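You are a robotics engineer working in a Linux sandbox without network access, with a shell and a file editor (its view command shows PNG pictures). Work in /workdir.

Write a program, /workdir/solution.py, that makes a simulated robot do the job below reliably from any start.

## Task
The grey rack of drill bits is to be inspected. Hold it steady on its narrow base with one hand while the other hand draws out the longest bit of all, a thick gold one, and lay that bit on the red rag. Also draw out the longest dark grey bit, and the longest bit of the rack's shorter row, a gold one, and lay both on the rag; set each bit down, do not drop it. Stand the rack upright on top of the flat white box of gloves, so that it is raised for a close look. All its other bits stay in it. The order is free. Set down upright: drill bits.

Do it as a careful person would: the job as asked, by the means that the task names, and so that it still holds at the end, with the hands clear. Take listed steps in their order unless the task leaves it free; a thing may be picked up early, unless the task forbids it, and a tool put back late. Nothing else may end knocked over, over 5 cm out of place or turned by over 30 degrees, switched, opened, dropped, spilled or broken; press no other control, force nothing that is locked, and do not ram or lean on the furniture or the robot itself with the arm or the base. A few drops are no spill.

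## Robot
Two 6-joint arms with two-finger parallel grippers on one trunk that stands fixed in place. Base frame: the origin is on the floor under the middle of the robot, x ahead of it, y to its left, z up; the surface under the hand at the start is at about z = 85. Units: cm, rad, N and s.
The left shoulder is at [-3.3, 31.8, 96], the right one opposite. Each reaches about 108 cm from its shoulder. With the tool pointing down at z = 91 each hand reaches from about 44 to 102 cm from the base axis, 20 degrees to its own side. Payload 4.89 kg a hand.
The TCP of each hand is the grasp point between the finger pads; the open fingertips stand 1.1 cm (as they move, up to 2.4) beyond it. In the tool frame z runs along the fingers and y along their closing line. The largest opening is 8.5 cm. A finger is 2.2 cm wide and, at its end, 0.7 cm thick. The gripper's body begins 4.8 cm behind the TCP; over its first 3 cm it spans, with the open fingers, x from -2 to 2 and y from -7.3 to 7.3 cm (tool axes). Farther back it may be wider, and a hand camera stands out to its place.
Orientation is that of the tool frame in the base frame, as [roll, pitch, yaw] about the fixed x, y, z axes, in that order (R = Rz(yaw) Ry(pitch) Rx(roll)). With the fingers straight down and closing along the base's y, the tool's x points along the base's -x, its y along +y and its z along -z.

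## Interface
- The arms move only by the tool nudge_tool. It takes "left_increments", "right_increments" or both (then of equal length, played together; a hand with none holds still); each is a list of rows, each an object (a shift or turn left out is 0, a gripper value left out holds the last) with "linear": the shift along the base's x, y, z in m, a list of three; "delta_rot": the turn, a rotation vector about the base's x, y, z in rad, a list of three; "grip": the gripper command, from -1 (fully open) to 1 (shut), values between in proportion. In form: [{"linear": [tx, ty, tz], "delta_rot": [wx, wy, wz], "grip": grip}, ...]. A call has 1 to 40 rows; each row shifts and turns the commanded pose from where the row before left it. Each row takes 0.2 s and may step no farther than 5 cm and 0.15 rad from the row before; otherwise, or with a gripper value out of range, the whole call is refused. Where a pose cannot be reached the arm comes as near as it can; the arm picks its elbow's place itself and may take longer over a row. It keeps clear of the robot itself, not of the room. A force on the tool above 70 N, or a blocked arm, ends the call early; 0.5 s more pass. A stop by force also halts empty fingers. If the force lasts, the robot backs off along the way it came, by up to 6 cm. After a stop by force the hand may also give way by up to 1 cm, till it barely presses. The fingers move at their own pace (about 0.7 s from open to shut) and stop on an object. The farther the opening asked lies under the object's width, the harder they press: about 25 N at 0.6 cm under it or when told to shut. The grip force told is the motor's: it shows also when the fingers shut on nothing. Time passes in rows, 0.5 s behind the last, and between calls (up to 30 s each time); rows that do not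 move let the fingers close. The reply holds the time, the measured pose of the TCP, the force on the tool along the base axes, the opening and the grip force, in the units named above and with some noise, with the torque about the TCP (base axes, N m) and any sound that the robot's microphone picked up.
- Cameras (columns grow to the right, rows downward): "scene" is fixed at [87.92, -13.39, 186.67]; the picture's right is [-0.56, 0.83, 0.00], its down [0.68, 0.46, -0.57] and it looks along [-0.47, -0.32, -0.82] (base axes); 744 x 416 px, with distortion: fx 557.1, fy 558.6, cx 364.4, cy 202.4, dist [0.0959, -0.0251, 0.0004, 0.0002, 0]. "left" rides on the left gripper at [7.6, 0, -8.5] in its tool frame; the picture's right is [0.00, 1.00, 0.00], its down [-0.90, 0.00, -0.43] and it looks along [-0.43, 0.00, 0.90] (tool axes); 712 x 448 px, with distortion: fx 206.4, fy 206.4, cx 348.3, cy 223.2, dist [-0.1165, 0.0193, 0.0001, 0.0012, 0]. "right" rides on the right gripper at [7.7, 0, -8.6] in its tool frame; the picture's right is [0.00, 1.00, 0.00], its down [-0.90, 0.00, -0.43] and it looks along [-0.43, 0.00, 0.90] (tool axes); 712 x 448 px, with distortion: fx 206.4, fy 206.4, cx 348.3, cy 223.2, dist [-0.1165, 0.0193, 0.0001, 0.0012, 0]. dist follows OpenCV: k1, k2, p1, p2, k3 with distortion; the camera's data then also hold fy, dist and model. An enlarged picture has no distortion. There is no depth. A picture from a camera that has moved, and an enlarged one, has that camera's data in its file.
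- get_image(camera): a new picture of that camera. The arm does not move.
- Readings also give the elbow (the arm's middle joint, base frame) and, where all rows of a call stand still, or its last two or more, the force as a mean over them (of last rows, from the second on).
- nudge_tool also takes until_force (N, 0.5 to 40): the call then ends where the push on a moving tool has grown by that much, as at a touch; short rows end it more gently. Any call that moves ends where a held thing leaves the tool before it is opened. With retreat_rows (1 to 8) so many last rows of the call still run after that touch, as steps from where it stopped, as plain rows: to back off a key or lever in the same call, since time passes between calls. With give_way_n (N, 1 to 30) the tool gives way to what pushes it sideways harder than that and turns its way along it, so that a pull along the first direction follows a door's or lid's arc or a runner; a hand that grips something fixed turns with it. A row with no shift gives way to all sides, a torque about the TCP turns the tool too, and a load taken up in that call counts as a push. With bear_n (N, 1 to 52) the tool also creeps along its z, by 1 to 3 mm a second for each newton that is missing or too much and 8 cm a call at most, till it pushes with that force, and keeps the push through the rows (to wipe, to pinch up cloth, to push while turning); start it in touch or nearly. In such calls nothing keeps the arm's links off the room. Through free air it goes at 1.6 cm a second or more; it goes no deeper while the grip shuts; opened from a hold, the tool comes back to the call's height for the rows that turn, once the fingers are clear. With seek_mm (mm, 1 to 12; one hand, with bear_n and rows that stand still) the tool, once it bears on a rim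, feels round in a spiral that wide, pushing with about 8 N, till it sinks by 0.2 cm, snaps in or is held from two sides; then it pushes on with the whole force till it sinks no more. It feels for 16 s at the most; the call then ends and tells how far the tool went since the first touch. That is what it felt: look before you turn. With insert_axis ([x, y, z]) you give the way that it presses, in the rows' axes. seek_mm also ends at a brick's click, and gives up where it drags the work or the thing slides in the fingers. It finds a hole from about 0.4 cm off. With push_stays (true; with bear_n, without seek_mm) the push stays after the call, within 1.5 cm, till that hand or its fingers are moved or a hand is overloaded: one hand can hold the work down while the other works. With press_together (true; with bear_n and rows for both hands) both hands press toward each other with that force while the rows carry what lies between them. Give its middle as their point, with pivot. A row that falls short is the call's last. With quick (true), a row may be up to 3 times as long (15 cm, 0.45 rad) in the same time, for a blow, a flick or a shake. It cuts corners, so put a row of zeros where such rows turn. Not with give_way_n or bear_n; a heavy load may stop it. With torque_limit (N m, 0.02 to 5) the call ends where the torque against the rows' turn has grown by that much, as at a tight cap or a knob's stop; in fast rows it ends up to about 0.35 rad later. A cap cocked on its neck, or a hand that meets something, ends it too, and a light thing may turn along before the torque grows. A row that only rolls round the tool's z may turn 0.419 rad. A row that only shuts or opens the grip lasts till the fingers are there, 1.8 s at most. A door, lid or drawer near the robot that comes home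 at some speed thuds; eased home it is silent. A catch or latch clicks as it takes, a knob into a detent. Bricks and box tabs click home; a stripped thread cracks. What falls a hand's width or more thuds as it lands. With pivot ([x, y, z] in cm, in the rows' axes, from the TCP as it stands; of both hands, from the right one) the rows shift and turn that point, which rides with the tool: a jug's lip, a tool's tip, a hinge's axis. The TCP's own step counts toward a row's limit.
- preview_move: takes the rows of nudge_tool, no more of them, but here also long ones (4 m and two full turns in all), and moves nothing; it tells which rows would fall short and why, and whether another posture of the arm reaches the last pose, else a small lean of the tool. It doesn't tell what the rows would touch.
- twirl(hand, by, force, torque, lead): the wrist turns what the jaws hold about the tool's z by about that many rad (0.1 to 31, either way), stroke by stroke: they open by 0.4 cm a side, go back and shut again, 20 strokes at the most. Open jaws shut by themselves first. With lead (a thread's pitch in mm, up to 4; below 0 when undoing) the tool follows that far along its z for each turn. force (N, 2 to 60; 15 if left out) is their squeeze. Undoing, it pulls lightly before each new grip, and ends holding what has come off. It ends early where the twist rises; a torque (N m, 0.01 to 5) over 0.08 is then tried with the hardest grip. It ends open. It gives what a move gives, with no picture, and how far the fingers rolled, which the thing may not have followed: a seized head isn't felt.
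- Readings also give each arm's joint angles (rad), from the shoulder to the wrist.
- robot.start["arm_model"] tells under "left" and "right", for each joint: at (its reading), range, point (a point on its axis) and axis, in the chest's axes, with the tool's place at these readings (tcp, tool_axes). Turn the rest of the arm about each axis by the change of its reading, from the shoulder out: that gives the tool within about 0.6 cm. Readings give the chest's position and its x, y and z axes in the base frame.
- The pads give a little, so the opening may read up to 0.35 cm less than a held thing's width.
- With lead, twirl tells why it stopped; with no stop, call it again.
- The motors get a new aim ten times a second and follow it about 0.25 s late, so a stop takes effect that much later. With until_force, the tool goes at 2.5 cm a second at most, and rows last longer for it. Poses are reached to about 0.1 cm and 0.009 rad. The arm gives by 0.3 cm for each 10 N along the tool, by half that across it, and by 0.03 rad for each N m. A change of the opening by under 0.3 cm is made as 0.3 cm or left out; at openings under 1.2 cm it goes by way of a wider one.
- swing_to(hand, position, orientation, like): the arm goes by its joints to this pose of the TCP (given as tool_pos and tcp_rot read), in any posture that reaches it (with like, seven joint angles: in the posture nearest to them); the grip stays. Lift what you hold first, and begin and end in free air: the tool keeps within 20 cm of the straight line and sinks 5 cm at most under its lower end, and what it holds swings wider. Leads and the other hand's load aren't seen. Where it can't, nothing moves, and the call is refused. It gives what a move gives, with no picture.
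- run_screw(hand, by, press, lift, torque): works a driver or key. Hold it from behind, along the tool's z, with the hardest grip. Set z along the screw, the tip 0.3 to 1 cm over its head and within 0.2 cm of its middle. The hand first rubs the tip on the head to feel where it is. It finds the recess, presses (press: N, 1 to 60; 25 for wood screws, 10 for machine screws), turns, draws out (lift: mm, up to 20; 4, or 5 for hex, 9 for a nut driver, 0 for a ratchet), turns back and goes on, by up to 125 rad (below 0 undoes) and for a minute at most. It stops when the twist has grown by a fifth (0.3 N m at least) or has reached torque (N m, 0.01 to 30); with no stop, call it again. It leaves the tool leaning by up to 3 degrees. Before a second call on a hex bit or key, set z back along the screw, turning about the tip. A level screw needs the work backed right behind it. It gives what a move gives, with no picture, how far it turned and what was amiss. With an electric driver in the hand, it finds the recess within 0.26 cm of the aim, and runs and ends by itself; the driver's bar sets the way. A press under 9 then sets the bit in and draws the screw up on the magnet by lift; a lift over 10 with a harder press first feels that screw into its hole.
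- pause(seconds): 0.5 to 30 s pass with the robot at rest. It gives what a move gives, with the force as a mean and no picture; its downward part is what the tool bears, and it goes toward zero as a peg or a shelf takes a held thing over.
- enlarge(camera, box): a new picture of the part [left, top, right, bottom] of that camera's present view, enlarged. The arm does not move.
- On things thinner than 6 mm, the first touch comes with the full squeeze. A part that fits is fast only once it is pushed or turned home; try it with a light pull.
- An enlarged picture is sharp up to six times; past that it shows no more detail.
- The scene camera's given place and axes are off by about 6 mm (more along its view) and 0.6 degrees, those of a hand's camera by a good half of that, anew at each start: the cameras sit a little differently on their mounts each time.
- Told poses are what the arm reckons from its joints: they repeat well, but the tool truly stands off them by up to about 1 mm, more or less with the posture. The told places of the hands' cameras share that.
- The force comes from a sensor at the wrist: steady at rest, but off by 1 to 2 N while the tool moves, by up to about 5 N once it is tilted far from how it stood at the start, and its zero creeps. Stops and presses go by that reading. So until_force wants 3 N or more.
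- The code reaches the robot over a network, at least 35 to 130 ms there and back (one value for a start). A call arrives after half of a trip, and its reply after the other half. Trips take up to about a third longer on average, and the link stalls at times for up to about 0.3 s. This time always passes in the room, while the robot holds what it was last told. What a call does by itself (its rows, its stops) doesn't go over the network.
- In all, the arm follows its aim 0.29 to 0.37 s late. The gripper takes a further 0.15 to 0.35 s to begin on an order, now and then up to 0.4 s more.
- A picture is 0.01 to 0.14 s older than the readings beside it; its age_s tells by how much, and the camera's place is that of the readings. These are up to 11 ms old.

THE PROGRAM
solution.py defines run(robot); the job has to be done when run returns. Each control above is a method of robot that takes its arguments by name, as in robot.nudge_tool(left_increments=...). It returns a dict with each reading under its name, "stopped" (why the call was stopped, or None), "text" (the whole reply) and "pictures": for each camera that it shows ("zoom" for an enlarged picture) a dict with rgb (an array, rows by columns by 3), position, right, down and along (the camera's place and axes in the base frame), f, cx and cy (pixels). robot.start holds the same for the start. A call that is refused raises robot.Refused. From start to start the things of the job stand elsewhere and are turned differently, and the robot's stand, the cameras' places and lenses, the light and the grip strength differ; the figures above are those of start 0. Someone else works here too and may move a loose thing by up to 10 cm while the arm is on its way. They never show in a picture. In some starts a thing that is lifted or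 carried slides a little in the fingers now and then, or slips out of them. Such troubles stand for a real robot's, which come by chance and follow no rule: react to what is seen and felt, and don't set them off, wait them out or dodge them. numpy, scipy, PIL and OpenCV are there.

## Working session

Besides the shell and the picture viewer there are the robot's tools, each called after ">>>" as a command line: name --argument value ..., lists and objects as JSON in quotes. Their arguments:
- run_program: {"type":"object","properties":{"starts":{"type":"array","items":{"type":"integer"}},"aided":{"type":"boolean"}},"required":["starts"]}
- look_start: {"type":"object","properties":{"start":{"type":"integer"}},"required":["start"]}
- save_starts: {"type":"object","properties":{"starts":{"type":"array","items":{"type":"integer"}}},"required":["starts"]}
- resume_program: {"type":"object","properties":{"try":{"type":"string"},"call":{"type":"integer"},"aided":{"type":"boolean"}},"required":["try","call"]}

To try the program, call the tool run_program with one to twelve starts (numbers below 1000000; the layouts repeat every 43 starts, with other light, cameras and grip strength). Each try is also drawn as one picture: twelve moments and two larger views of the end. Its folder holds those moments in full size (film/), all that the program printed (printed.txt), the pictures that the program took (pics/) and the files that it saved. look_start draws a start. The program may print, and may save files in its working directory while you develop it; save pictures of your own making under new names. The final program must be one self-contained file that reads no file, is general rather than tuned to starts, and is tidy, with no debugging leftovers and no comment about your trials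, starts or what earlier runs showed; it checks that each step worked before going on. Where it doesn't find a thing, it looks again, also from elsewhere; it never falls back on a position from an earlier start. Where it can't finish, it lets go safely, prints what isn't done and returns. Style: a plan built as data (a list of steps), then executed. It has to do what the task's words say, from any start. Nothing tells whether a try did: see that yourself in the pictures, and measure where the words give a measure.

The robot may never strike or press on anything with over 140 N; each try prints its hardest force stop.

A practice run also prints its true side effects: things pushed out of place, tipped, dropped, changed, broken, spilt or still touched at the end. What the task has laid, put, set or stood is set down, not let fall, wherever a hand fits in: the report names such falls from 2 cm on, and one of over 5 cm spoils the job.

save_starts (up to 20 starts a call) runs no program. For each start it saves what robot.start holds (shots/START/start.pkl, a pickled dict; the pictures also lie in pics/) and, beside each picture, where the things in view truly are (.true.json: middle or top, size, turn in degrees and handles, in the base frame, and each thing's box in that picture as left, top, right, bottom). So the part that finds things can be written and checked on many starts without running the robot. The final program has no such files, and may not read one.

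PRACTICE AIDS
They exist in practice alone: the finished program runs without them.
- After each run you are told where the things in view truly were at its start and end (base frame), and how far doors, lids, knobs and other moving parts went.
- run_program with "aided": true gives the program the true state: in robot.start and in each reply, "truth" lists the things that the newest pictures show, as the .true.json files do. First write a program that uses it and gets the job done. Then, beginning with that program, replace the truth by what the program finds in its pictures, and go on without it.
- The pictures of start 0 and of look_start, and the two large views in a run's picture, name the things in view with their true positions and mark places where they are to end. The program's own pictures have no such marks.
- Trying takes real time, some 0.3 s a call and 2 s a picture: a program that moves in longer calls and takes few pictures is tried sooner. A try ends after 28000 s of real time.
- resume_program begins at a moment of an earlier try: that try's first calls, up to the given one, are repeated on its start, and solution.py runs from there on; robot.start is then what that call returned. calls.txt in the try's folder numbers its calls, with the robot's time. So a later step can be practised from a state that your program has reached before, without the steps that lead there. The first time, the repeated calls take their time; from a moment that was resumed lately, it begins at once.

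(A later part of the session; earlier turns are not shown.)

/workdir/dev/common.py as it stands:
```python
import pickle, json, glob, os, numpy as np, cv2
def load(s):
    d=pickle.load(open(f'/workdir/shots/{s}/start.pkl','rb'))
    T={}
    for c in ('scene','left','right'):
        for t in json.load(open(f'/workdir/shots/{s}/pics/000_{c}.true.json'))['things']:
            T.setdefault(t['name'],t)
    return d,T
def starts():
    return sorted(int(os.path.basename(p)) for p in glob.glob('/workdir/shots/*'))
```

View /workdir/dev/out/sc0.png

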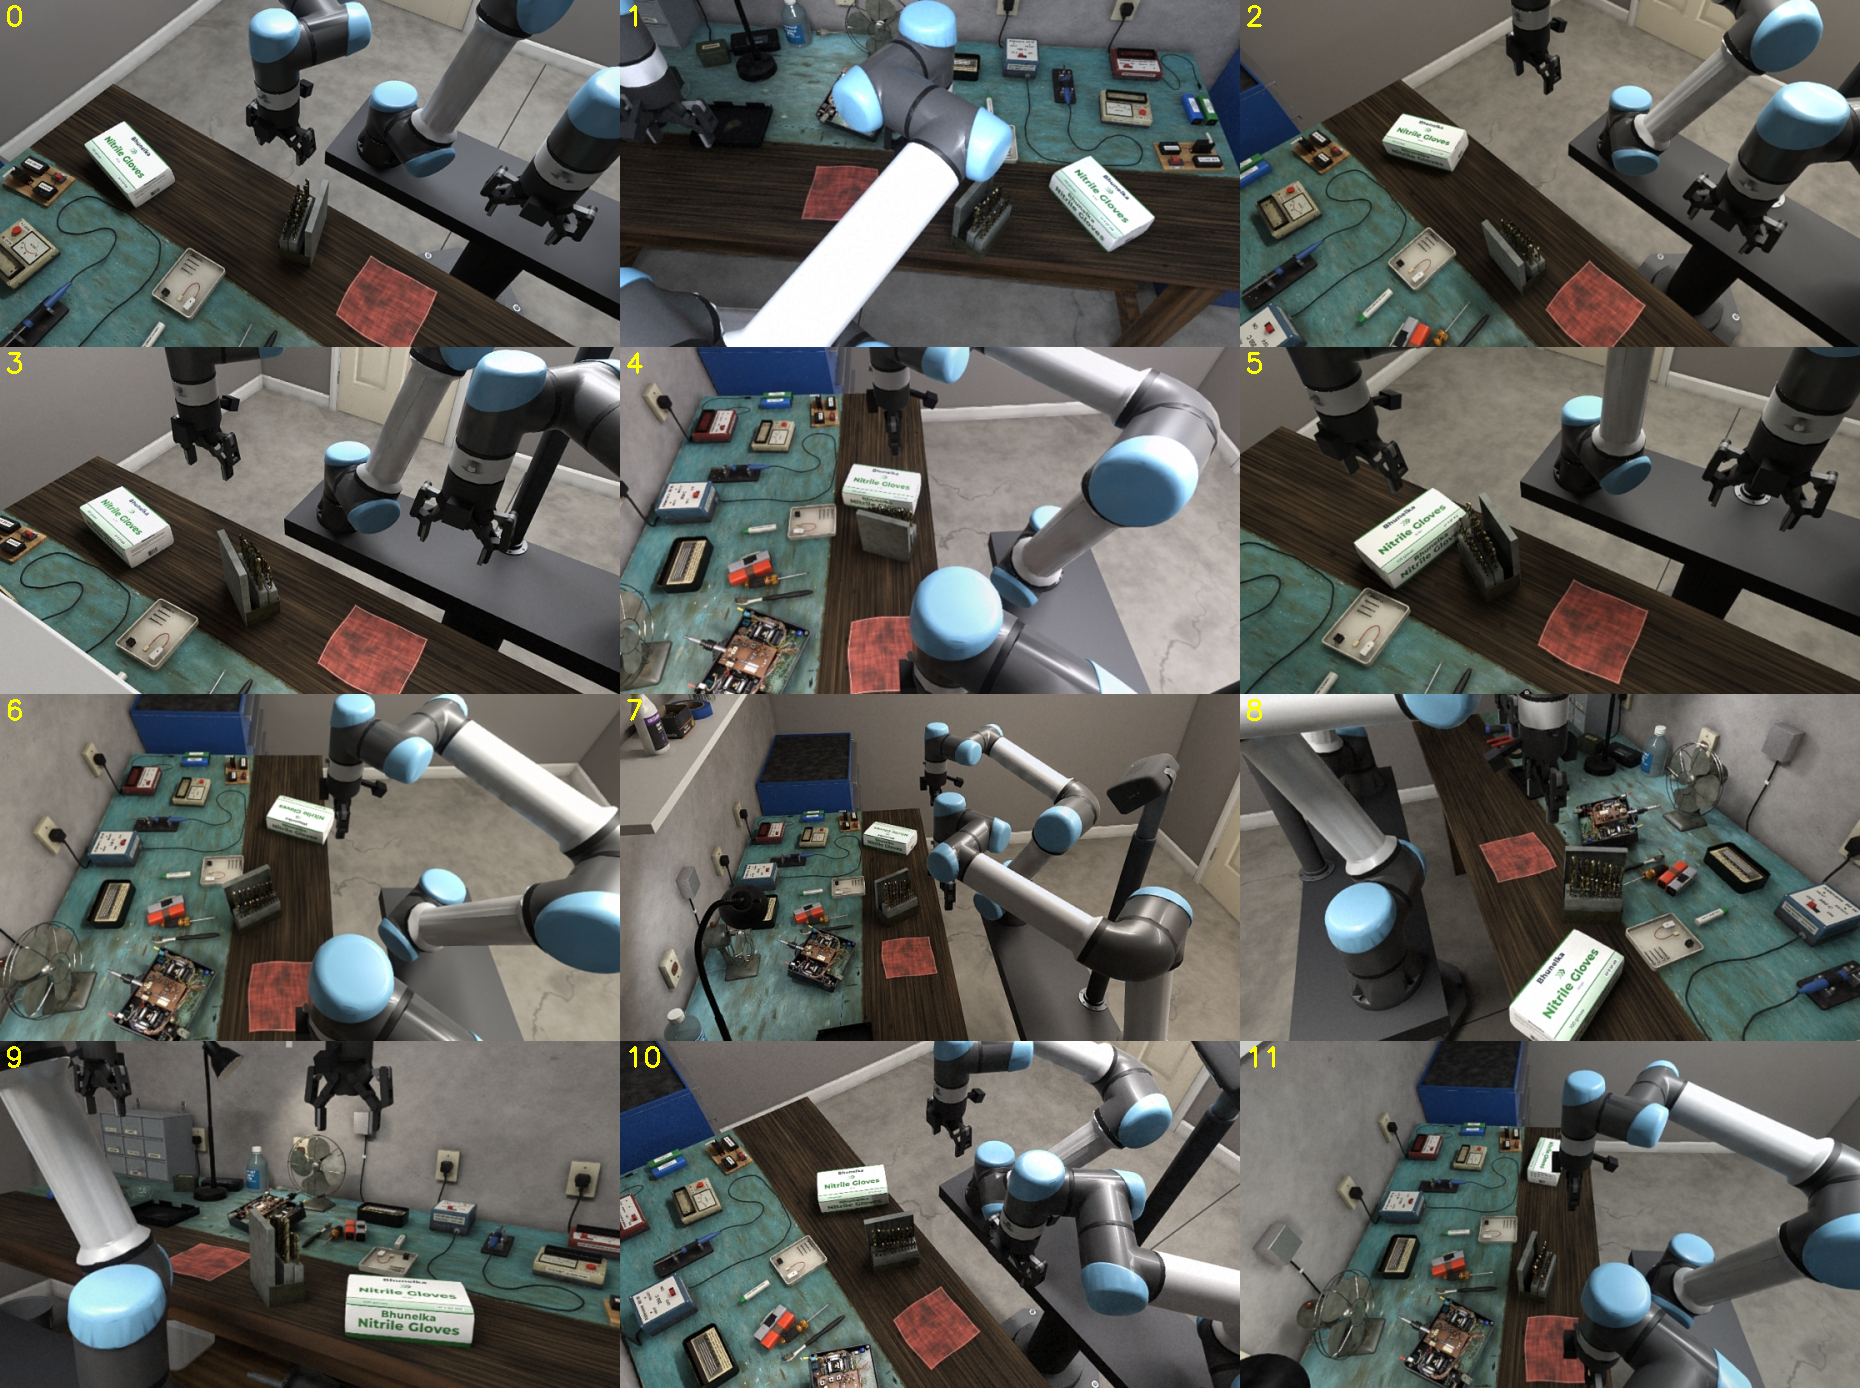

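View /workdir/dev/out/sc2.png

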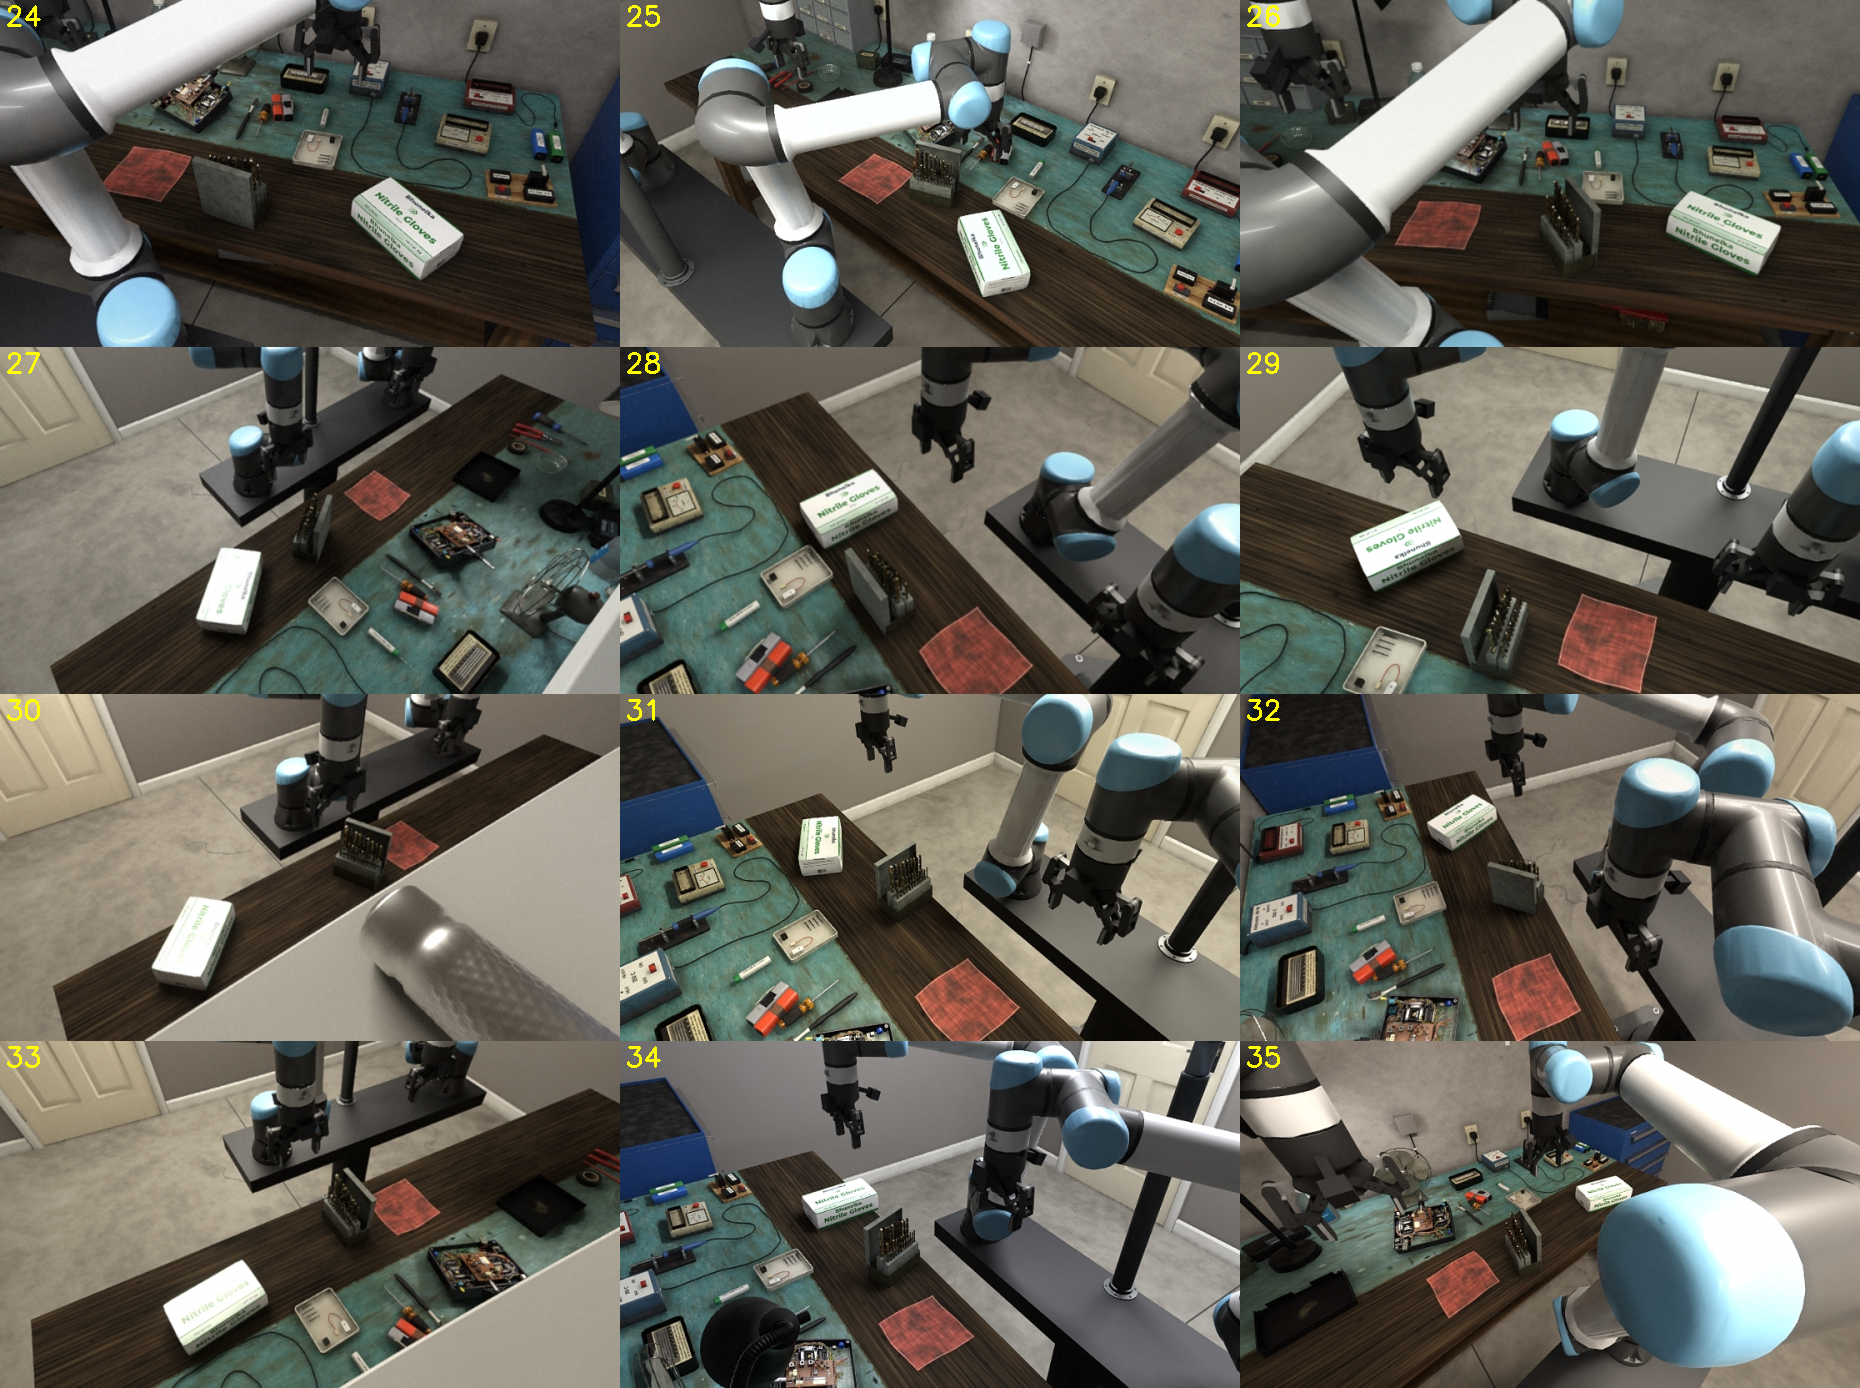

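```bash
cd /workdir/dev; python3 -c "
from common import *
S=starts()
ims=[]
for s in [0,3,5,8,13,16,27,33,41]:
    d,T=load(s)
    im=d['pictures']['right']['rgb'][...,::-1][:330].copy()
    cv2.putText(im,str(s),(5,25),0,0.9,(0,255,255),2)
    ims.append(im)
cv2.imwrite(f'out/r.png',np.vstack([np.hstack(ims[i*3:i*3+3]) for i in range(3)]))
"
```

```text
(no output)
```

View /workdir/dev/out/r.png

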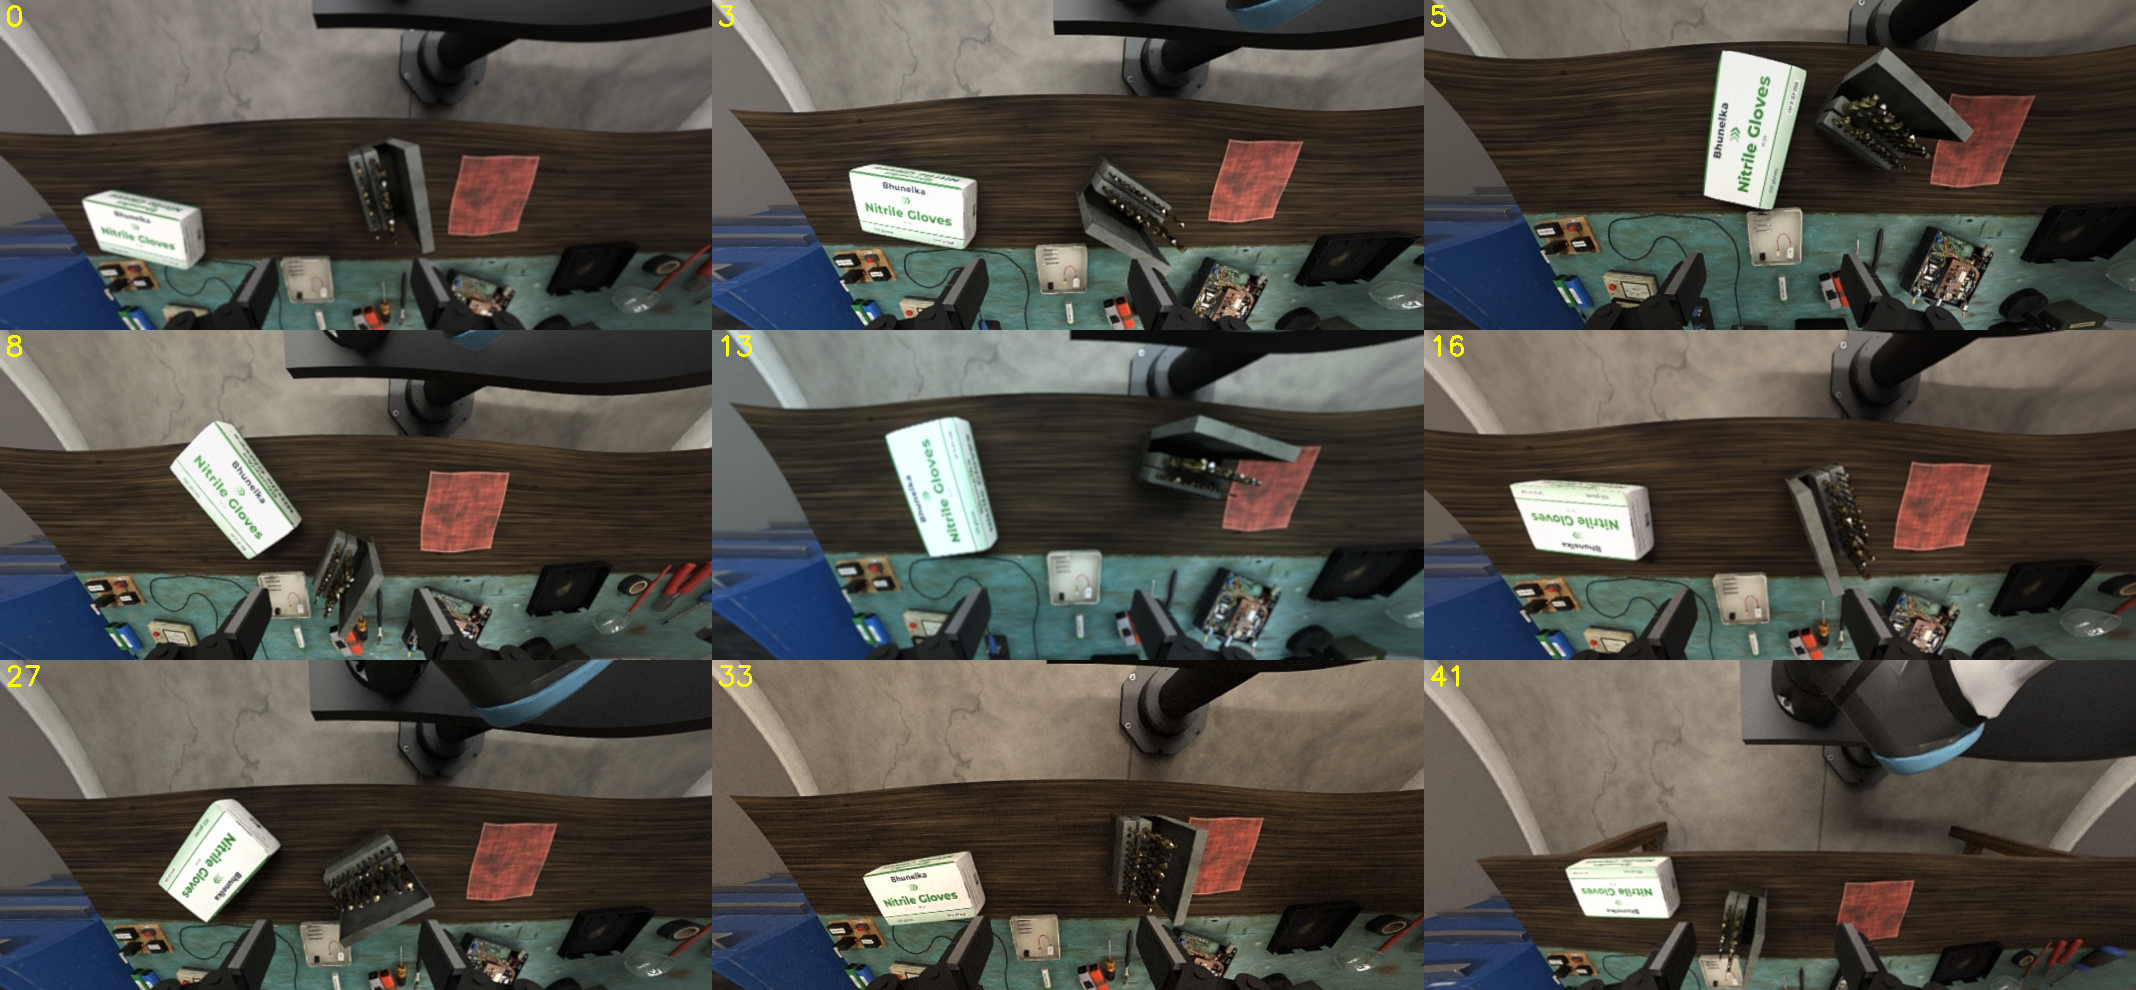

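```bash
cd /workdir/dev; python3 -c "
from common import *
from collections import defaultdict
D=defaultdict(list)
for s in starts():
    d,T=load(s)
    r=T['drill index'];a=np.radians(r['yaw']);R=np.array([[np.cos(a),np.sin(a)],[-np.sin(a),np.cos(a)]])
    for n,t in T.items():
        if 'bit' in n:
            D[n].append(list(R@(np.array(t['centre'][:2])-r['centre'][:2]))+t['foot_top_z']+[t['tilt'],(t['yaw']-r['yaw']+180)%360-180])
for n,v in sorted(D.items(),key=lambda x:-float(x[0].split()[0])):
    v=np.array(v);print(n,len(v),v.mean(0).round(3),v.std(0).round(3))
"
python3 - <<'E'
import json
for c in ('left','right'):
    print([ (t['name'], {k:v for k,v in t.items() if k not in('name','centre','size','yaw','tilt','foot_top_z','box')}) for t in json.load(open(f'/workdir/shots/0/pics/000_{c}.true.json'))['things']])
E
```

```text
10 mm drill bit 48 [ -5.036  -0.51   88.8   102.6     0.     83.979] [0.05  0.045 0.    0.    0.    0.143]
9.5 mm drill bit 48 [ -3.6    -0.496  88.8   102.2     0.    121.   ] [0.033 0.053 0.    0.    0.    0.   ]
9 mm drill bit 39 [ -2.211  -0.495  88.8   101.7     0.    158.   ] [0.053 0.043 0.    0.    0.    0.   ]
8.7 mm drill bit 43 [  -0.864   -0.487   88.8    101.5      0.    -165.   ] [0.035 0.042 0.    0.    0.    0.   ]
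8.5 mm drill bit 47 [   0.443   -0.486   88.8    101.3      0.    -128.   ] [0.037 0.048 0.    0.    0.    0.   ]
8 mm drill bit 47 [  1.729  -0.494  88.8   100.9     0.    -91.021] [0.045 0.036 0.    0.    0.    0.144]
7.5 mm drill bit 45 [  2.969  -0.494  88.8   100.4     0.    -54.   ] [0.039 0.047 0.    0.    0.    0.   ]
7.2 mm drill bit 37 [  4.164  -0.478  88.8   100.2     0.    -17.027] [0.048 0.054 0.    0.    0.    0.162]
7 mm drill bit 30 [  5.322  -0.488  88.8   100.      0.     20.   ] [0.046 0.051 0.    0.    0.    0.   ]
6.8 mm drill bit 48 [-5.198 -2.705 88.1   99.1    0.     0.   ] [0.047 0.047 0.    0.    0.    0.   ]
6.4 mm drill bit 29 [-2.987 -2.707 88.1   98.8    0.    74.   ] [0.047 0.041 0.    0.    0.    0.   ]
6 mm drill bit 27 [ -1.917  -2.703  88.1    98.5     0.    111.   ] [0.047 0.049 0.    0.    0.    0.   ]
5.8 mm drill bit 28 [ -0.869  -2.689  88.1    98.3     0.    148.   ] [0.044 0.042 0.    0.    0.    0.   ]
5.5 mm drill bit 20 [ 1.250e-01 -2.696e+00  8.810e+01  9.800e+01  0.000e+00 -1.750e+02] [0.028 0.045 0.    0.    0.    0.   ]
5.2 mm drill bit 16 [   1.123   -2.698   88.1     97.8      0.    -138.062] [0.034 0.037 0.    0.    0.    0.242]
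5 mm drill bit 10 [   2.073   -2.693   88.1     97.6      0.    -101.   ] [0.041 0.048 0.    0.    0.    0.   ]
4.8 mm drill bit 11 [  3.038  -2.705  88.1    97.4     0.    -64.   ] [0.047 0.022 0.    0.    0.    0.   ]
4.5 mm drill bit 14 [  3.944  -2.709  88.1    97.2     0.    -27.   ] [0.04  0.035 0.    0.    0.    0.   ]
4.2 mm drill bit 14 [ 4.841 -2.69  88.1   96.9    0.    10.   ] [0.041 0.035 0.    0.    0.    0.   ]
4 mm drill bit 14 [ 5.695 -2.697 88.1   96.7    0.    47.   ] [0.033 0.028 0.    0.    0.    0.   ]
[('drill index', {}), ('10 mm drill bit', {}), ('shop rag', {'corners': [[56.7, -27.2, 85.1], [56.1, -10.5, 85.2], [39.4, -11.0, 85.1], [40.0, -27.7, 85.2]], 'top_z': 85.2, 'own_corners': [[39.4, -11.0, 85.1], [40.0, -27.7, 85.2], [56.7, -27.2, 85.1], [56.1, -10.5, 85.2]], 'lies_open': 1.0}), ('9.5 mm drill bit', {}), ('6.8 mm drill bit', {}), ('box of nitrile gloves', {}), ('9 mm drill bit', {}), ('8.7 mm drill bit', {}), ('8.5 mm drill bit', {}), ('8 mm drill bit', {}), ('7.5 mm drill bit', {}), ('6.4 mm drill bit', {}), ('6 mm drill bit', {}), ('5.8 mm drill bit', {}), ('7.2 mm drill bit', {}), ('5.5 mm drill bit', {})]
[('drill index', {}), ('10 mm drill bit', {}), ('shop rag', {'corners': [[56.7, -27.2, 85.1], [56.1, -10.5, 85.2], [39.4, -11.0, 85.1], [40.0, -27.7, 85.2]], 'top_z': 85.2, 'own_corners': [[39.4, -11.0, 85.1], [40.0, -27.7, 85.2], [56.7, -27.2, 85.1], [56.1, -10.5, 85.2]], 'lies_open': 1.0}), ('9.5 mm drill bit', {}), ('6.8 mm drill bit', {}), ('box of nitrile gloves', {}), ('9 mm drill bit', {}), ('8.7 mm drill bit', {}), ('8.5 mm drill bit', {}), ('8 mm drill bit', {}), ('7.5 mm drill bit', {}), ('6.4 mm drill bit', {}), ('6 mm drill bit', {}), ('5.8 mm drill bit', {}), ('7.2 mm drill bit', {}), ('5.5 mm drill bit', {})]
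```

```bash
cd /workdir/dev; cat > kin.py <<'E'
import numpy as np
from scipy.spatial.transform import Rotation as Rot
def unit(v):
    v=np.asarray(v,float); return v/np.linalg.norm(v)
def rot(axis,a):
    return Rot.from_rotvec(np.asarray(axis,float)*a).as_matrix()
class Arm:
    def __init__(s,start,hand):
        m=start['arm_model'][hand]
        s.idx=[0,1,3,4,5,6]
        C=np.array(start['chest axes']).T; c=np.array(start['chest position'])
        s.at=np.array(m['at'])[s.idx]; s.rng=np.array(m['range'])[s.idx]
        s.pt=np.array(m['point'])[s.idx]@C.T+c
        s.ax=np.array([unit(a) for a in np.array(m['axis'])[s.idx]])@C.T
        s.tcp=C@np.array(m['tcp'])+c
        s.R=Rot.from_matrix(C@np.array(m['tool_axes']).T).as_matrix()
    def fk(s,q):
        R=np.eye(3);t=np.zeros(3);P=[];A=[]
        for p,a,d in zip(s.pt,s.ax,q-s.at):
            P.append(R@p+t);A.append(R@a)
            Ri=rot(a,d); t=t+R@(p-Ri@p); R=R@Ri
        return R@s.tcp+t,R@s.R,np.array(P),np.array(A)
    def ik(s,p,R,q,it=60):
        q=np.array(q,float)
        for _ in range(it):
            pp,RR,P,A=s.fk(q)
            e=np.r_[(p-pp)/30,Rot.from_matrix(R@RR.T).as_rotvec()]
            if np.abs(e).max()<1e-4: return q
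            J=np.vstack([np.cross(A,pp-P).T/30,A.T])
            d=np.linalg.solve(J.T@J+1e-3*np.eye(6),J.T@e)
            q=q+d*min(1,0.5/np.abs(d).max())
        return None
    def all_ik(s,p,R,n=40,seed=0):
        g=np.random.default_rng(seed);out=[]
        for _ in range(n):
            q=s.ik(p,R,g.uniform(s.rng[:,0],s.rng[:,1]))
            if q is None: continue
            q=(q-s.rng.mean(1)+np.pi)%(2*np.pi)-np.pi+s.rng.mean(1)
            if (q<s.rng[:,0]).any() or (q>s.rng[:,1]).any(): continue
            if not any(np.abs(q-o).max()<.01 for o in out): out.append(q)
        return out
def tool(az,dip,flip=False):
    """fingers point along azimuth az, dip below level; the camera on top"""
    az,dip=np.radians([az,dip])
    z=np.array([np.cos(az)*np.cos(dip),np.sin(az)*np.cos(dip),-np.sin(dip)])
    x=np.array([np.cos(az)*np.sin(dip),np.sin(az)*np.sin(dip),np.cos(dip)])
    if flip:x=-x
    return np.column_stack([x,np.cross(z,x),z])
E
python3 - <<'E'
from common import *; from kin import *
np.set_printoptions(precision=2,suppress=True,linewidth=150)
d,T=load(0)
for h in('left','right'):
    a=Arm(d,h); print(h,a.at, a.fk(a.at)[0])
    print(np.linalg.norm(np.diff(a.fk(a.at)[2],axis=0),axis=1))
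for h,p,az,dip in [('right',(45,-40,90),90,35),('right',(45,-25,90),90,35),('right',(45,0,90),90,35),('left',(45,-30,101),-90,25),('left',(45,-45,101),-90,25),('left',(48,-19,87),-90,115),('left',(48,-19,87),-90,90),('right',(50,-80,97),90,35)]:
    a=Arm(d,h); print(h,p,az,dip)
    for q in a.all_ik(np.array(p,float),tool(az,dip)):
        print('   ',q,a.fk(q)[2][2:].round(0).tolist())
E
```

```text
left [0.74 0.18 1.21 1.39 1.57 0.74] [ 38.37  -6.02 120.51]
[13.8  44.47 39.2  12.7  14.14]
right [-0.55 -0.31  1.82  1.51  1.57 -0.55] [ 43.86 -49.47 114.47]
[13.8  44.47 39.2  12.7  14.13]
right (45, -40, 90) 90 35
    [-0.75  0.13  2.21  1.57  0.93  0.56] [[10.0, -45.0, 138.0], [31.0, -64.0, 111.0], [40.0, -55.0, 111.0], [45.0, -52.0, 98.0]]
right (45, -25, 90) 90 35
    [-0.42  0.05  2.37  1.89  0.73  0.91] [[8.0, -42.0, 138.0], [32.0, -53.0, 109.0], [37.0, -41.0, 109.0], [45.0, -37.0, 98.0]]
    [-0.42  0.59  1.96 -1.12 -0.73 -2.23] [[28.0, -51.0, 131.0], [48.0, -60.0, 99.0], [53.0, -48.0, 99.0], [45.0, -37.0, 98.0]]
right (45, 0, 90) 90 35
    [0.21 0.36 2.3  2.95 0.64 1.93] [[21.0, -38.0, 136.0], [38.0, -34.0, 101.0], [36.0, -22.0, 101.0], [45.0, -12.0, 98.0]]
    [ 0.21  0.56  1.72 -0.57 -0.64 -1.21] [[28.0, -37.0, 132.0], [57.0, -30.0, 107.0], [54.0, -18.0, 107.0], [45.0, -12.0, 98.0]]
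left (45, -30, 101) -90 25
    [0.7  0.68 1.61 3.24 0.8  2.67] [[26.0, 24.0, 129.0], [49.0, 5.0, 103.0], [40.0, -4.0, 103.0], [45.0, -17.0, 107.0]]
    [ 0.7   0.76  1.   -0.44 -0.8  -0.47] [[28.0, 23.0, 127.0], [58.0, -2.0, 119.0], [50.0, -12.0, 119.0], [45.0, -17.0, 107.0]]
left (45, -45, 101) -90 25
    [0.85 0.95 1.1  3.06 0.93 2.79] [[28.0, 15.0, 121.0], [51.0, -11.0, 103.0], [42.0, -19.0, 103.0], [45.0, -32.0, 107.0]]
left (48, -19, 87) -90 115
    [0.88 0.93 0.88 1.46 1.84 2.49] [[27.0, 15.0, 121.0], [52.0, -14.0, 112.0], [42.0, -22.0, 112.0], [48.0, -25.0, 100.0]]
left (48, -19, 87) -90 90
    [0.79 0.71 1.32 2.02 1.57 2.36] [[25.0, 22.0, 128.0], [50.0, -3.0, 111.0], [41.0, -12.0, 111.0], [48.0, -19.0, 101.0]]
right (50, -80, 97) 90 35
    [-1.11  1.19  0.61  4.04 -1.19 -2.86] [[24.0, -77.0, 112.0], [41.0, -111.0, 103.0], [53.0, -105.0, 103.0], [50.0, -92.0, 105.0]]
    [-1.11  0.7   1.13  0.92  1.19  0.28] [[19.0, -66.0, 129.0], [36.0, -100.0, 119.0], [47.0, -94.0, 119.0], [50.0, -92.0, 105.0]]
```

```bash
cd /workdir/dev; cat > base.py <<'E'
def pose(r,h):
    return np.array(r[h+'_tool_pos']),Rot.from_euler('xyz',r[h+'_tcp_rot']).as_matrix()
class Bot:
    def __init__(s,robot):
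        s.robot=robot; s.r=robot.start; s.arm={h:Arm(robot.start,h) for h in('left','right')} if 'arm_model' in robot.start else None
    def q(s,h): return np.array(s.r[h+'_joint angles'])[[0,1,3,4,5,6]]
    def move(s,h,p=None,R=None,step=4.0,turn=0.13,grip=None,hold=0,**kw):
        p0,R0=pose(s.r,h)
        p=p0 if p is None else np.array(p,float); R=R0 if R is None else R
        w=Rot.from_matrix(R@R0.T).as_rotvec(); d=p-p0
        n=int(max(1,np.ceil(np.linalg.norm(d)/step),np.ceil(np.linalg.norm(w)/turn)))
        rows=[{'linear':(d/n/100).tolist(),'delta_rot':(w/n).tolist()} for _ in range(n)]+[{'linear':[0,0,0]} for _ in range(hold)]
        if grip is not None: rows[0]['grip']=grip
        for i in range(0,len(rows),40):
            s.r=s.robot.nudge_tool(**{h+'_increments':rows[i:i+40]},**kw)
            if s.r['stopped']: break
        p1,R1=pose(s.r,h)
        print(f"t={s.r['t']} {h} to {p.round(2)} err {(p1-p).round(2)} {np.linalg.norm(Rot.from_matrix(R1@R.T).as_rotvec()):.3f} F {s.r[h+'_force']} T {s.r[h+'_wrist_torque']} w {s.r[h+'_grip_width']} gf {s.r[h+'_gripper_force']} stop {s.r['stopped']} pics {list(s.r.get('pictures',{}))}")
        return s.r
    def grip(s,h,g):
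        s.r=s.robot.nudge_tool(**{h+'_increments':[{'grip':g}]})
        print(f"t={s.r['t']} {h} grip {g} F {s.r[h+'_force']} T {s.r[h+'_wrist_torque']} w {s.r[h+'_grip_width']} gf {s.r[h+'_gripper_force']}")
    def swing(s,h,p,R,like=None):
        kw={}
        if like is not None: kw['like']=[float(v) for v in np.insert(like,2,0)]
        s.r=s.robot.swing_to(hand=h,position=[float(v) for v in p],orientation=Rot.from_matrix(R).as_euler('xyz').tolist(),**kw)
        print('swing',h,s.r['t'],s.r[h+'_tool_pos'],s.r[h+'_joint angles'],s.r['stopped'])
def cam_pose(target,az,dip,dist):
    """tool pose whose camera looks at target along (az,dip) from dist"""
    R=tool(az,dip-25.6)
    along=R@np.array([-0.432,0,0.902])
    c=np.array(target,float)-along*dist
    return c-R@np.array([7.65,0,-8.55]),R
E
cat > e1.py <<'E'
def run(robot):
    b=Bot(robot)
    T={t['name']:t for t in robot.start['truth']}
    c=np.array(T['drill index']['centre']); yaw=T['drill index']['yaw']
    print(robot.start['truth'][0])
    def shot(h,box=(226,120,470,324)):
        r=robot.get_image(camera=h); print(list(r.keys()))
        r=robot.enlarge(camera=h,box=list(box)); print(r['text'], {k:(v if k!='rgb' else v.shape) for k,v in r['pictures']['zoom'].items()})
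    b.move('left',(38,15,120))
    # top
    p,R=cam_pose(c,0,90,30); b.move('right',p,R); print(b.r['text']); shot('right')
    # from the robot's side
    p,R=cam_pose(c,yaw,50,28); b.move('right',p,R); shot('right')
    p,R=cam_pose(c,yaw+45,45,28); b.move('right',p,R); shot('right')
    p,R=cam_pose(c,yaw+90,40,28); b.move('right',p,R); shot('right')
    p,R=cam_pose(c,yaw+135,55,28); b.move('right',p,R); shot('right')
    p,R=cam_pose(c,yaw+170,75,30); b.move('right',p,R); shot('right')
    p,R=cam_pose(c+[0,-20,10],yaw+90,90,30); b.move('right',p,R)
    p,R=cam_pose(c,yaw-90,50,30); b.move('left',p,R); shot('left')
    p,R=cam_pose(c,yaw-45,45,30); b.move('left',p,R); shot('left')
    robot.get_image(camera='scene')
E
cat kin.py base.py e1.py > ../solution.py
```

```text
(no output)
```

>>> run_program --starts '[0]' --aided true

```text
start 0: the program ran to its end; ended at 27 s after 27 calls; force stops 0; side effects: none; picture: runs/004_start0/film.png
truly, at the start (base frame, cm): drill index middle [44.9, -43.7, 93.2], turned 17.0 degrees; 10 mm drill bit middle [40.3, -45.7, 95.7], turned 101.0 degrees; shop rag middle [48.3, -19.2, 85.1], its own corners [[39.4, -11.0, 85.1], [40.0, -27.7, 85.2], [56.7, -27.2, 85.1], [56.1, -10.5, 85.2]], 100% lying open; 9.5 mm drill bit middle [41.6, -45.2, 95.5], turned 138.0 degrees; 6.8 mm drill bit middle [40.7, -47.8, 93.6], turned 17.0 degrees; box of nitrile gloves middle [53.7, -92.2, 88.3], turned 77.0 degrees; 9 mm drill bit middle [43.0, -44.8, 95.3], turned 175.0 degrees; 8.7 mm drill bit middle [44.2, -44.4, 95.1], turned -148.0 degrees; 8.5 mm drill bit middle [45.5, -44.1, 95.1], turned -111.0 degrees; 8 mm drill bit middle [46.7, -43.7, 94.8], turned -74.0 degrees; 7.5 mm drill bit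 middle [47.9, -43.3, 94.6], turned -37.0 degrees; 6.4 mm drill bit middle [42.9, -47.2, 93.5], turned 91.0 degrees; 6 mm drill bit middle [43.9, -46.9, 93.3], turned 128.0 degrees; 5.8 mm drill bit middle [44.9, -46.6, 93.2], turned 165.0 degrees; 7.2 mm drill bit middle [49.1, -43.0, 94.5], turned 0.0 degrees; 5.5 mm drill bit middle [45.8, -46.3, 93.1], turned -158.0 degrees
truly, at the end (base frame, cm): drill index middle [44.9, -43.7, 93.2], turned 17.0 degrees; 10 mm drill bit middle [40.3, -45.7, 95.7], turned 101.0 degrees; shop rag middle [48.3, -19.2, 85.1], its own corners [[39.4, -11.0, 85.1], [40.0, -27.7, 85.2], [56.7, -27.2, 85.1], [56.1, -10.5, 85.2]], 100% lying open; 9.5 mm drill bit middle [41.6, -45.2, 95.5], turned 138.0 degrees; 6.8 mm drill bit middle [40.7, -47.8, 93.6], turned 17.0 degrees; box of nitrile gloves middle [53.7, -92.2, 88.3], turned 77.0 degrees; 9 mm drill bit middle [43.0, -44.8, 95.3], turned 175.0 degrees; 8.7 mm drill bit middle [44.2, -44.4, 95.1], turned -148.0 degrees; 8.5 mm drill bit middle [45.5, -44.1, 95.1], turned -111.0 degrees; 8 mm drill bit middle [46.7, -43.7, 94.8], turned -74.0 degrees; 7.5 mm drill bit middle [47.9, -43.3, 94.6], turned -37.0 degrees; 7.2 mm drill bit middle [49.1, -43.0, 94.5], turned 0.0 degrees; 7 mm drill bit middle [50.2, -42.6, 94.4], turned 37.0 degrees; 6.4 mm drill bit middle [42.9, -47.2, 93.5], turned 91.0 degrees; 6 mm drill bit middle [43.9, -46.9, 93.3], turned 128.0 degrees; 5.8 mm drill bit middle [44.9, -46.6, 93.2], turned 165.0 degrees
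8.53 gf 0.1 stop None pics []
['stopped', 'text', 'taken', 'truth', 'pictures']
2.04 times; it has an f, cx and cy of its own {'position': array([ 51.1 , -64.24, 111.26]), 'right': array([0.9577, 0.2877, 0.0038]), 'down': array([ 0.1887, -0.6179, -0.7633]), 'along': array([-0.2173,  0.7317, -0.646 ]), 'f': 421.2, 'cx': 357.6, 'cy': 227.4, 'age_s': 0.02, 'rgb': (449, 712, 3)}
t=16.3 right to [ 55.82 -49.51 105.27] err [ 0.02 -0.04 -0.02] 0.006 F [-0.2, -0.8, 3.1] T [-0.17, -0.39, -0.13] w 8.53 gf 0.2 stop None pics []
['stopped', 'text', 'taken', 'truth', 'pictures']
2.04 times; it has an f, cx and cy of its own {'position': array([ 59.1 , -51.36, 116.19]), 'right': array([ 0.4703,  0.8825, -0.0017]), 'down': array([ 0.7201, -0.3848, -0.5773]), 'along': array([-0.5102,  0.2703, -0.8165]), 'f': 421.2, 'cx': 357.6, 'cy': 227.4, 'age_s': 0.044, 'rgb': (449, 712, 3)}
t=18.3 right to [ 52.85 -42.72 110.71] err [-0.09 -0.03  0.03] 0.004 F [1.0, -0.3, 1.5] T [0.03, -0.03, -0.01] w 8.53 gf 0.0 stop None pics []
['stopped', 'text', 'taken', 'truth', 'pictures']
2.04 times; it has an f, cx and cy of its own {'position': array([ 52.44, -42.83, 122.28]), 'right': array([-1.223e-01,  9.925e-01,  6.000e-04]), 'down': array([ 0.9597,  0.1184, -0.2551]), 'along': array([-0.2533, -0.0306, -0.9669]), 'f': 421.2, 'cx': 357.6, 'cy': 227.4, 'age_s': 0.039, 'rgb': (449, 712, 3)}
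t=21.3 right to [ 45.84 -66.77 122.19] err [-0.05 -0.   -0.02] 0.004 F [0.1, 0.2, 0.7] T [-0.1, 0.0, -0.02] w 8.53 gf 0.1 stop None pics []
t=25.4 left to [ 40.61 -29.68 105.68] err [-0.1   0.08  0.07] 0.005 F [1.0, 1.7, 1.6] T [0.11, 0.01, -0.13] w 8.53 gf 0.1 stop None pics []
['stopped', 'text', 'taken', 'truth', 'pictures']
2.04 times; it has an f, cx and cy of its own {'position': array([ 39.24, -25.28, 116.18]), 'right': array([-0.9571, -0.2898, -0.0064]), 'down': array([-0.2176,  0.7328, -0.6448]), 'along': array([ 0.1916, -0.6157, -0.7643]), 'f': 421.2, 'cx': 357.6, 'cy': 227.4, 'age_s': 0.047, 'rgb': (449, 712, 3)}
t=26.7 left to [ 31.04 -36.33 104.36] err [7.52 5.24 1.1 ] 0.628 F [1.3, 1.5, 1.2] T [0.05, 0.05, -0.16] w 8.53 gf 0.1 stop None pics []
['stopped', 'text', 'taken', 'truth', 'pictures']
2.04 times; it has an f, cx and cy of its own {'position': array([ 36.43, -26.92, 115.84]), 'right': array([-0.8975, -0.4406, -0.0161]), 'down': array([-0.3228,  0.6815, -0.6568]), 'along': array([ 0.3004, -0.5842, -0.7539]), 'f': 421.2, 'cx': 357.6, 'cy': 227.4, 'age_s': 0.038, 'rgb': (449, 712, 3)}
```

```bash
cd /workdir/runs/004_start0; ls . pics; head -c 3500 printed.txt; cat calls.txt | head -40; cat pics/*zoom*.json | head -c 600
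```

```text
.:
calls.txt
film
film.png
pics
printed.txt
solution.py

pics:
000_left.json
000_left.png
000_right.json
000_right.png
000_scene.json
000_scene.png
004_right.json
004_right.png
005_zoom.json
005_zoom.png
007_right.json
007_right.png
008_zoom.json
008_zoom.png
010_right.json
010_right.png
011_zoom.json
011_zoom.png
014_right.json
014_right.png
015_zoom.json
015_zoom.png
017_right.json
017_right.png
018_zoom.json
018_zoom.png
020_right.json
020_right.png
021_zoom.json
021_zoom.png
025_left.json
025_left.png
026_zoom.json
026_zoom.png
029_left.json
029_left.png
030_zoom.json
030_zoom.png
031_scene.json
031_scene.png
{'name': 'drill index', 'centre': [44.9, -43.7, 93.2], 'size': [13.6, 8.2, 16.5], 'yaw': 17.0, 'tilt': 0, 'foot_top_z': [85.0, 101.5]}
t=1.9 left to [ 38.  15. 120.] err [-0.02  0.02 -0.02] 0.004 F [0.2, -0.2, 0.1] T [0.02, 0.01, -0.02] w 8.53 gf 0.0 stop None pics []
t=7.6 right to [ 41.69 -43.7  112.19] err [-0.09 -0.04 -0.01] 0.002 F [-0.3, -0.9, -1.1] T [0.12, -0.13, 0.04] w 8.53 gf 0.2 stop None pics []
t: 7.6
left_tool_pos: [37.97, 15.01, 120.0]
left_tcp_rot: [3.141, 0.0, 3.142]
left_force: [0.3, -0.4, -0.2]
left_wrist_torque: [0.04, 0.03, -0.02]
left_grip_width: 8.53
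left_gripper_force: 0.1
left_joint angles: [0.375, -0.215, 0.0, 1.614, 1.401, 1.571, 0.374]
left_elbow: [-2.7, 44.69, 137.49]
right_tool_pos: [41.6, -43.74, 112.18]
right_tcp_rot: [-3.142, -0.447, -0.002]
right_force: [-0.3, -0.9, -1.1]
right_wrist_torque: [0.12, -0.13, 0.04]
right_grip_width: 8.53
right_gripper_force: 0.2
right_joint angles: [-0.63, -0.693, 0.0, 2.22, 1.897, 1.312, 2.562]
right_elbow: [-15.49, -25.4, 128.71]
right joints allow a turn about the tool's z of: [0.349, -5.585]
chest position: [0.01, -0.0, 96.01]
chest axes: [[1.0, 0.0, 0.0], [0.0, 1.0, 0.0], [0.0, 0.0, 1.0]]
['stopped', 'text', 'taken', 'truth', 'pictures']
2.04 times; it has an f, cx and cy of its own {'position': array([ 44.73, -43.79, 123.29]), 'right': array([-2.7e-03, -1.0e+00,  3.0e-04]), 'down': array([-1.    ,  0.0027, -0.0055]), 'along': array([ 5.5e-03, -3.0e-04, -1.0e+00]), 'f': 421.2, 'cx': 357.6, 'cy': 227.4, 'age_s': 0.035, 'rgb': (449, 712, 3)}
t=8.8 right to [ 32.11 -47.61 104.15] err [7.38 3.   6.18] 0.585 F [-0.9, -0.7, -2.0] T [0.1, -0.28, 0.02] w 8.53 gf 0.1 stop None pics []
['stopped', 'text', 'taken', 'truth', 'pictures']
2.04 times; it has an f, cx and cy of its own {'position': array([ 40.83, -44.71, 121.81]), 'right': array([ 0.0636, -0.9979, -0.0137]), 'down': array([-0.985 , -0.0605, -0.1611]), 'along': array([ 0.16  ,  0.0238, -0.9869]), 'f': 421.2, 'cx': 357.6, 'cy': 227.4, 'age_s': 0.037, 'rgb': (449, 712, 3)}
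t=11.6 right to [ 38.2  -56.31 102.94] err [-0.08  0.01 -0.01] 0.005 F [-1.7, -1.1, -0.7] T [0.08, -0.2, -0.25] w 8.53 gf 0.0 stop None pics []
['stopped', 'text', 'taken', 'truth', 'pictures']
2.04 times; it has an f, cx and cy of its own {'position': array([ 35.44, -61.33, 113.  ]), 'right': array([ 8.830e-01, -4.693e-01,  6.000e-04]), 'down': array([-0.3292, -0.6203, -0.7119]), 'along': array([ 0.3345,  0.6284, -0.7023]), 'f': 421.2, 'cx': 357.6, 'cy': 227.4, 'age_s': 0.031, 'rgb': (449, 712, 3)}
t=14.0 right to [ 49.31 -58.12 101.66] err [0.04 0.08 0.03] 0.006 F [-1.7, -1.0, 1.9] T [-0.29, -0.22, -0.35] w 8.53 gf 0.1 stop None pics []
['stopped', 'text', 'taken', 'truth', 'pictures']
2.04 times; it has an f, cx and cy of its own {'position': array([ 51.1 , -64.24, 111.26]), 'right': array([0.9577, 0.2877, 0.0038]), 'down': array([ 0.1887, -0.6179, -0.7633]), 'along': array([-0.2173,  0.7317, -0.646 ]), 'f': 421.2, 'cx': 357.6, 'cy': 227.4, 'age_s': 0.02, 'rgb': (449, 712, 3)}
t=16.3 right to [ 55.82 -49.51 105.27] err [ 0.02 -0.04 -0.02] 0.006 F [-0.2, -0.8, 3.1] T [-0.17, -0.39, -0.13] w 8.53 gf 0.2 stop None pics []
['stopped', 'text', 'taken', 'truth', 'pictures']
2.04 times; it has an f, cx and cy of its own {'position': array([ 59.1 , -51.36, 116.19]), 'right': array([ 0.4703,  0.8825, -0.0017]), 'down': array([ 0.7201, -0.3848, -0.5773]), 'along': array([-0.5102,  0.2703, -0.8165]), 'f': 421.2, 'cx': 357.6, 'cy': 227.4, 'age_s': 0.044, 'rgb'1 1.9 s nudge_tool
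2 7.6 s nudge_tool
3 7.6 s get_image
4 7.7 s enlarge
5 8.8 s nudge_tool
6 8.9 s get_image
7 8.9 s enlarge
8 11.6 s nudge_tool
9 11.7 s get_image
10 11.8 s enlarge
11 14.0 s nudge_tool
12 14.1 s get_image
13 14.2 s enlarge
14 16.3 s nudge_tool
15 16.4 s get_image
16 16.4 s enlarge
17 18.3 s nudge_tool
18 18.4 s get_image
19 18.4 s enlarge
20 21.3 s nudge_tool
21 25.4 s nudge_tool
22 25.5 s get_image
23 25.6 s enlarge
24 26.7 s nudge_tool
25 26.7 s get_image
26 26.8 s enlarge
27 26.9 s get_image
{"position": [44.73, -43.79, 123.29], "right": [-0.0027, -1.0, 0.0003], "down": [-1.0, 0.0027, -0.0055], "along": [0.0055, -0.0003, -1.0], "f": 421.2, "cx": 357.6, "cy": 227.4, "age_s": 0.035}{"position": [40.83, -44.71, 121.81], "right": [0.0636, -0.9979, -0.0137], "down": [-0.985, -0.0605, -0.1611], "along": [0.16, 0.0238, -0.9869], "f": 421.2, "cx": 357.6, "cy": 227.4, "age_s": 0.037}{"position": [35.44, -61.33, 113.0], "right": [0.883, -0.4693, 0.0006], "down": [-0.3292, -0.6203, -0.7119], "along": [0.3345, 0.6284, -0.7023], "f": 421.2, "cx": 357.6, "cy": 227.4, "age_s": 0.031}{"position":
```

```bash
cd /workdir/runs/004_start0/pics; python3 -c "
import cv2,glob,numpy as np
F=['005','011','015','018','021','026']
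ims=[cv2.resize(cv2.imread(f+'_zoom.png')[:,130:580],None,fx=1.45,fy=1.45,interpolation=cv2.INTER_CUBIC) for f in F]
ims=[(255*(i/255.)**0.7).astype(np.uint8) for i in ims]
cv2.imwrite('/workdir/dev/out/z.png',np.vstack([np.hstack(ims[:3]),np.hstack(ims[3:])]))"
```

```text
(no output)
```

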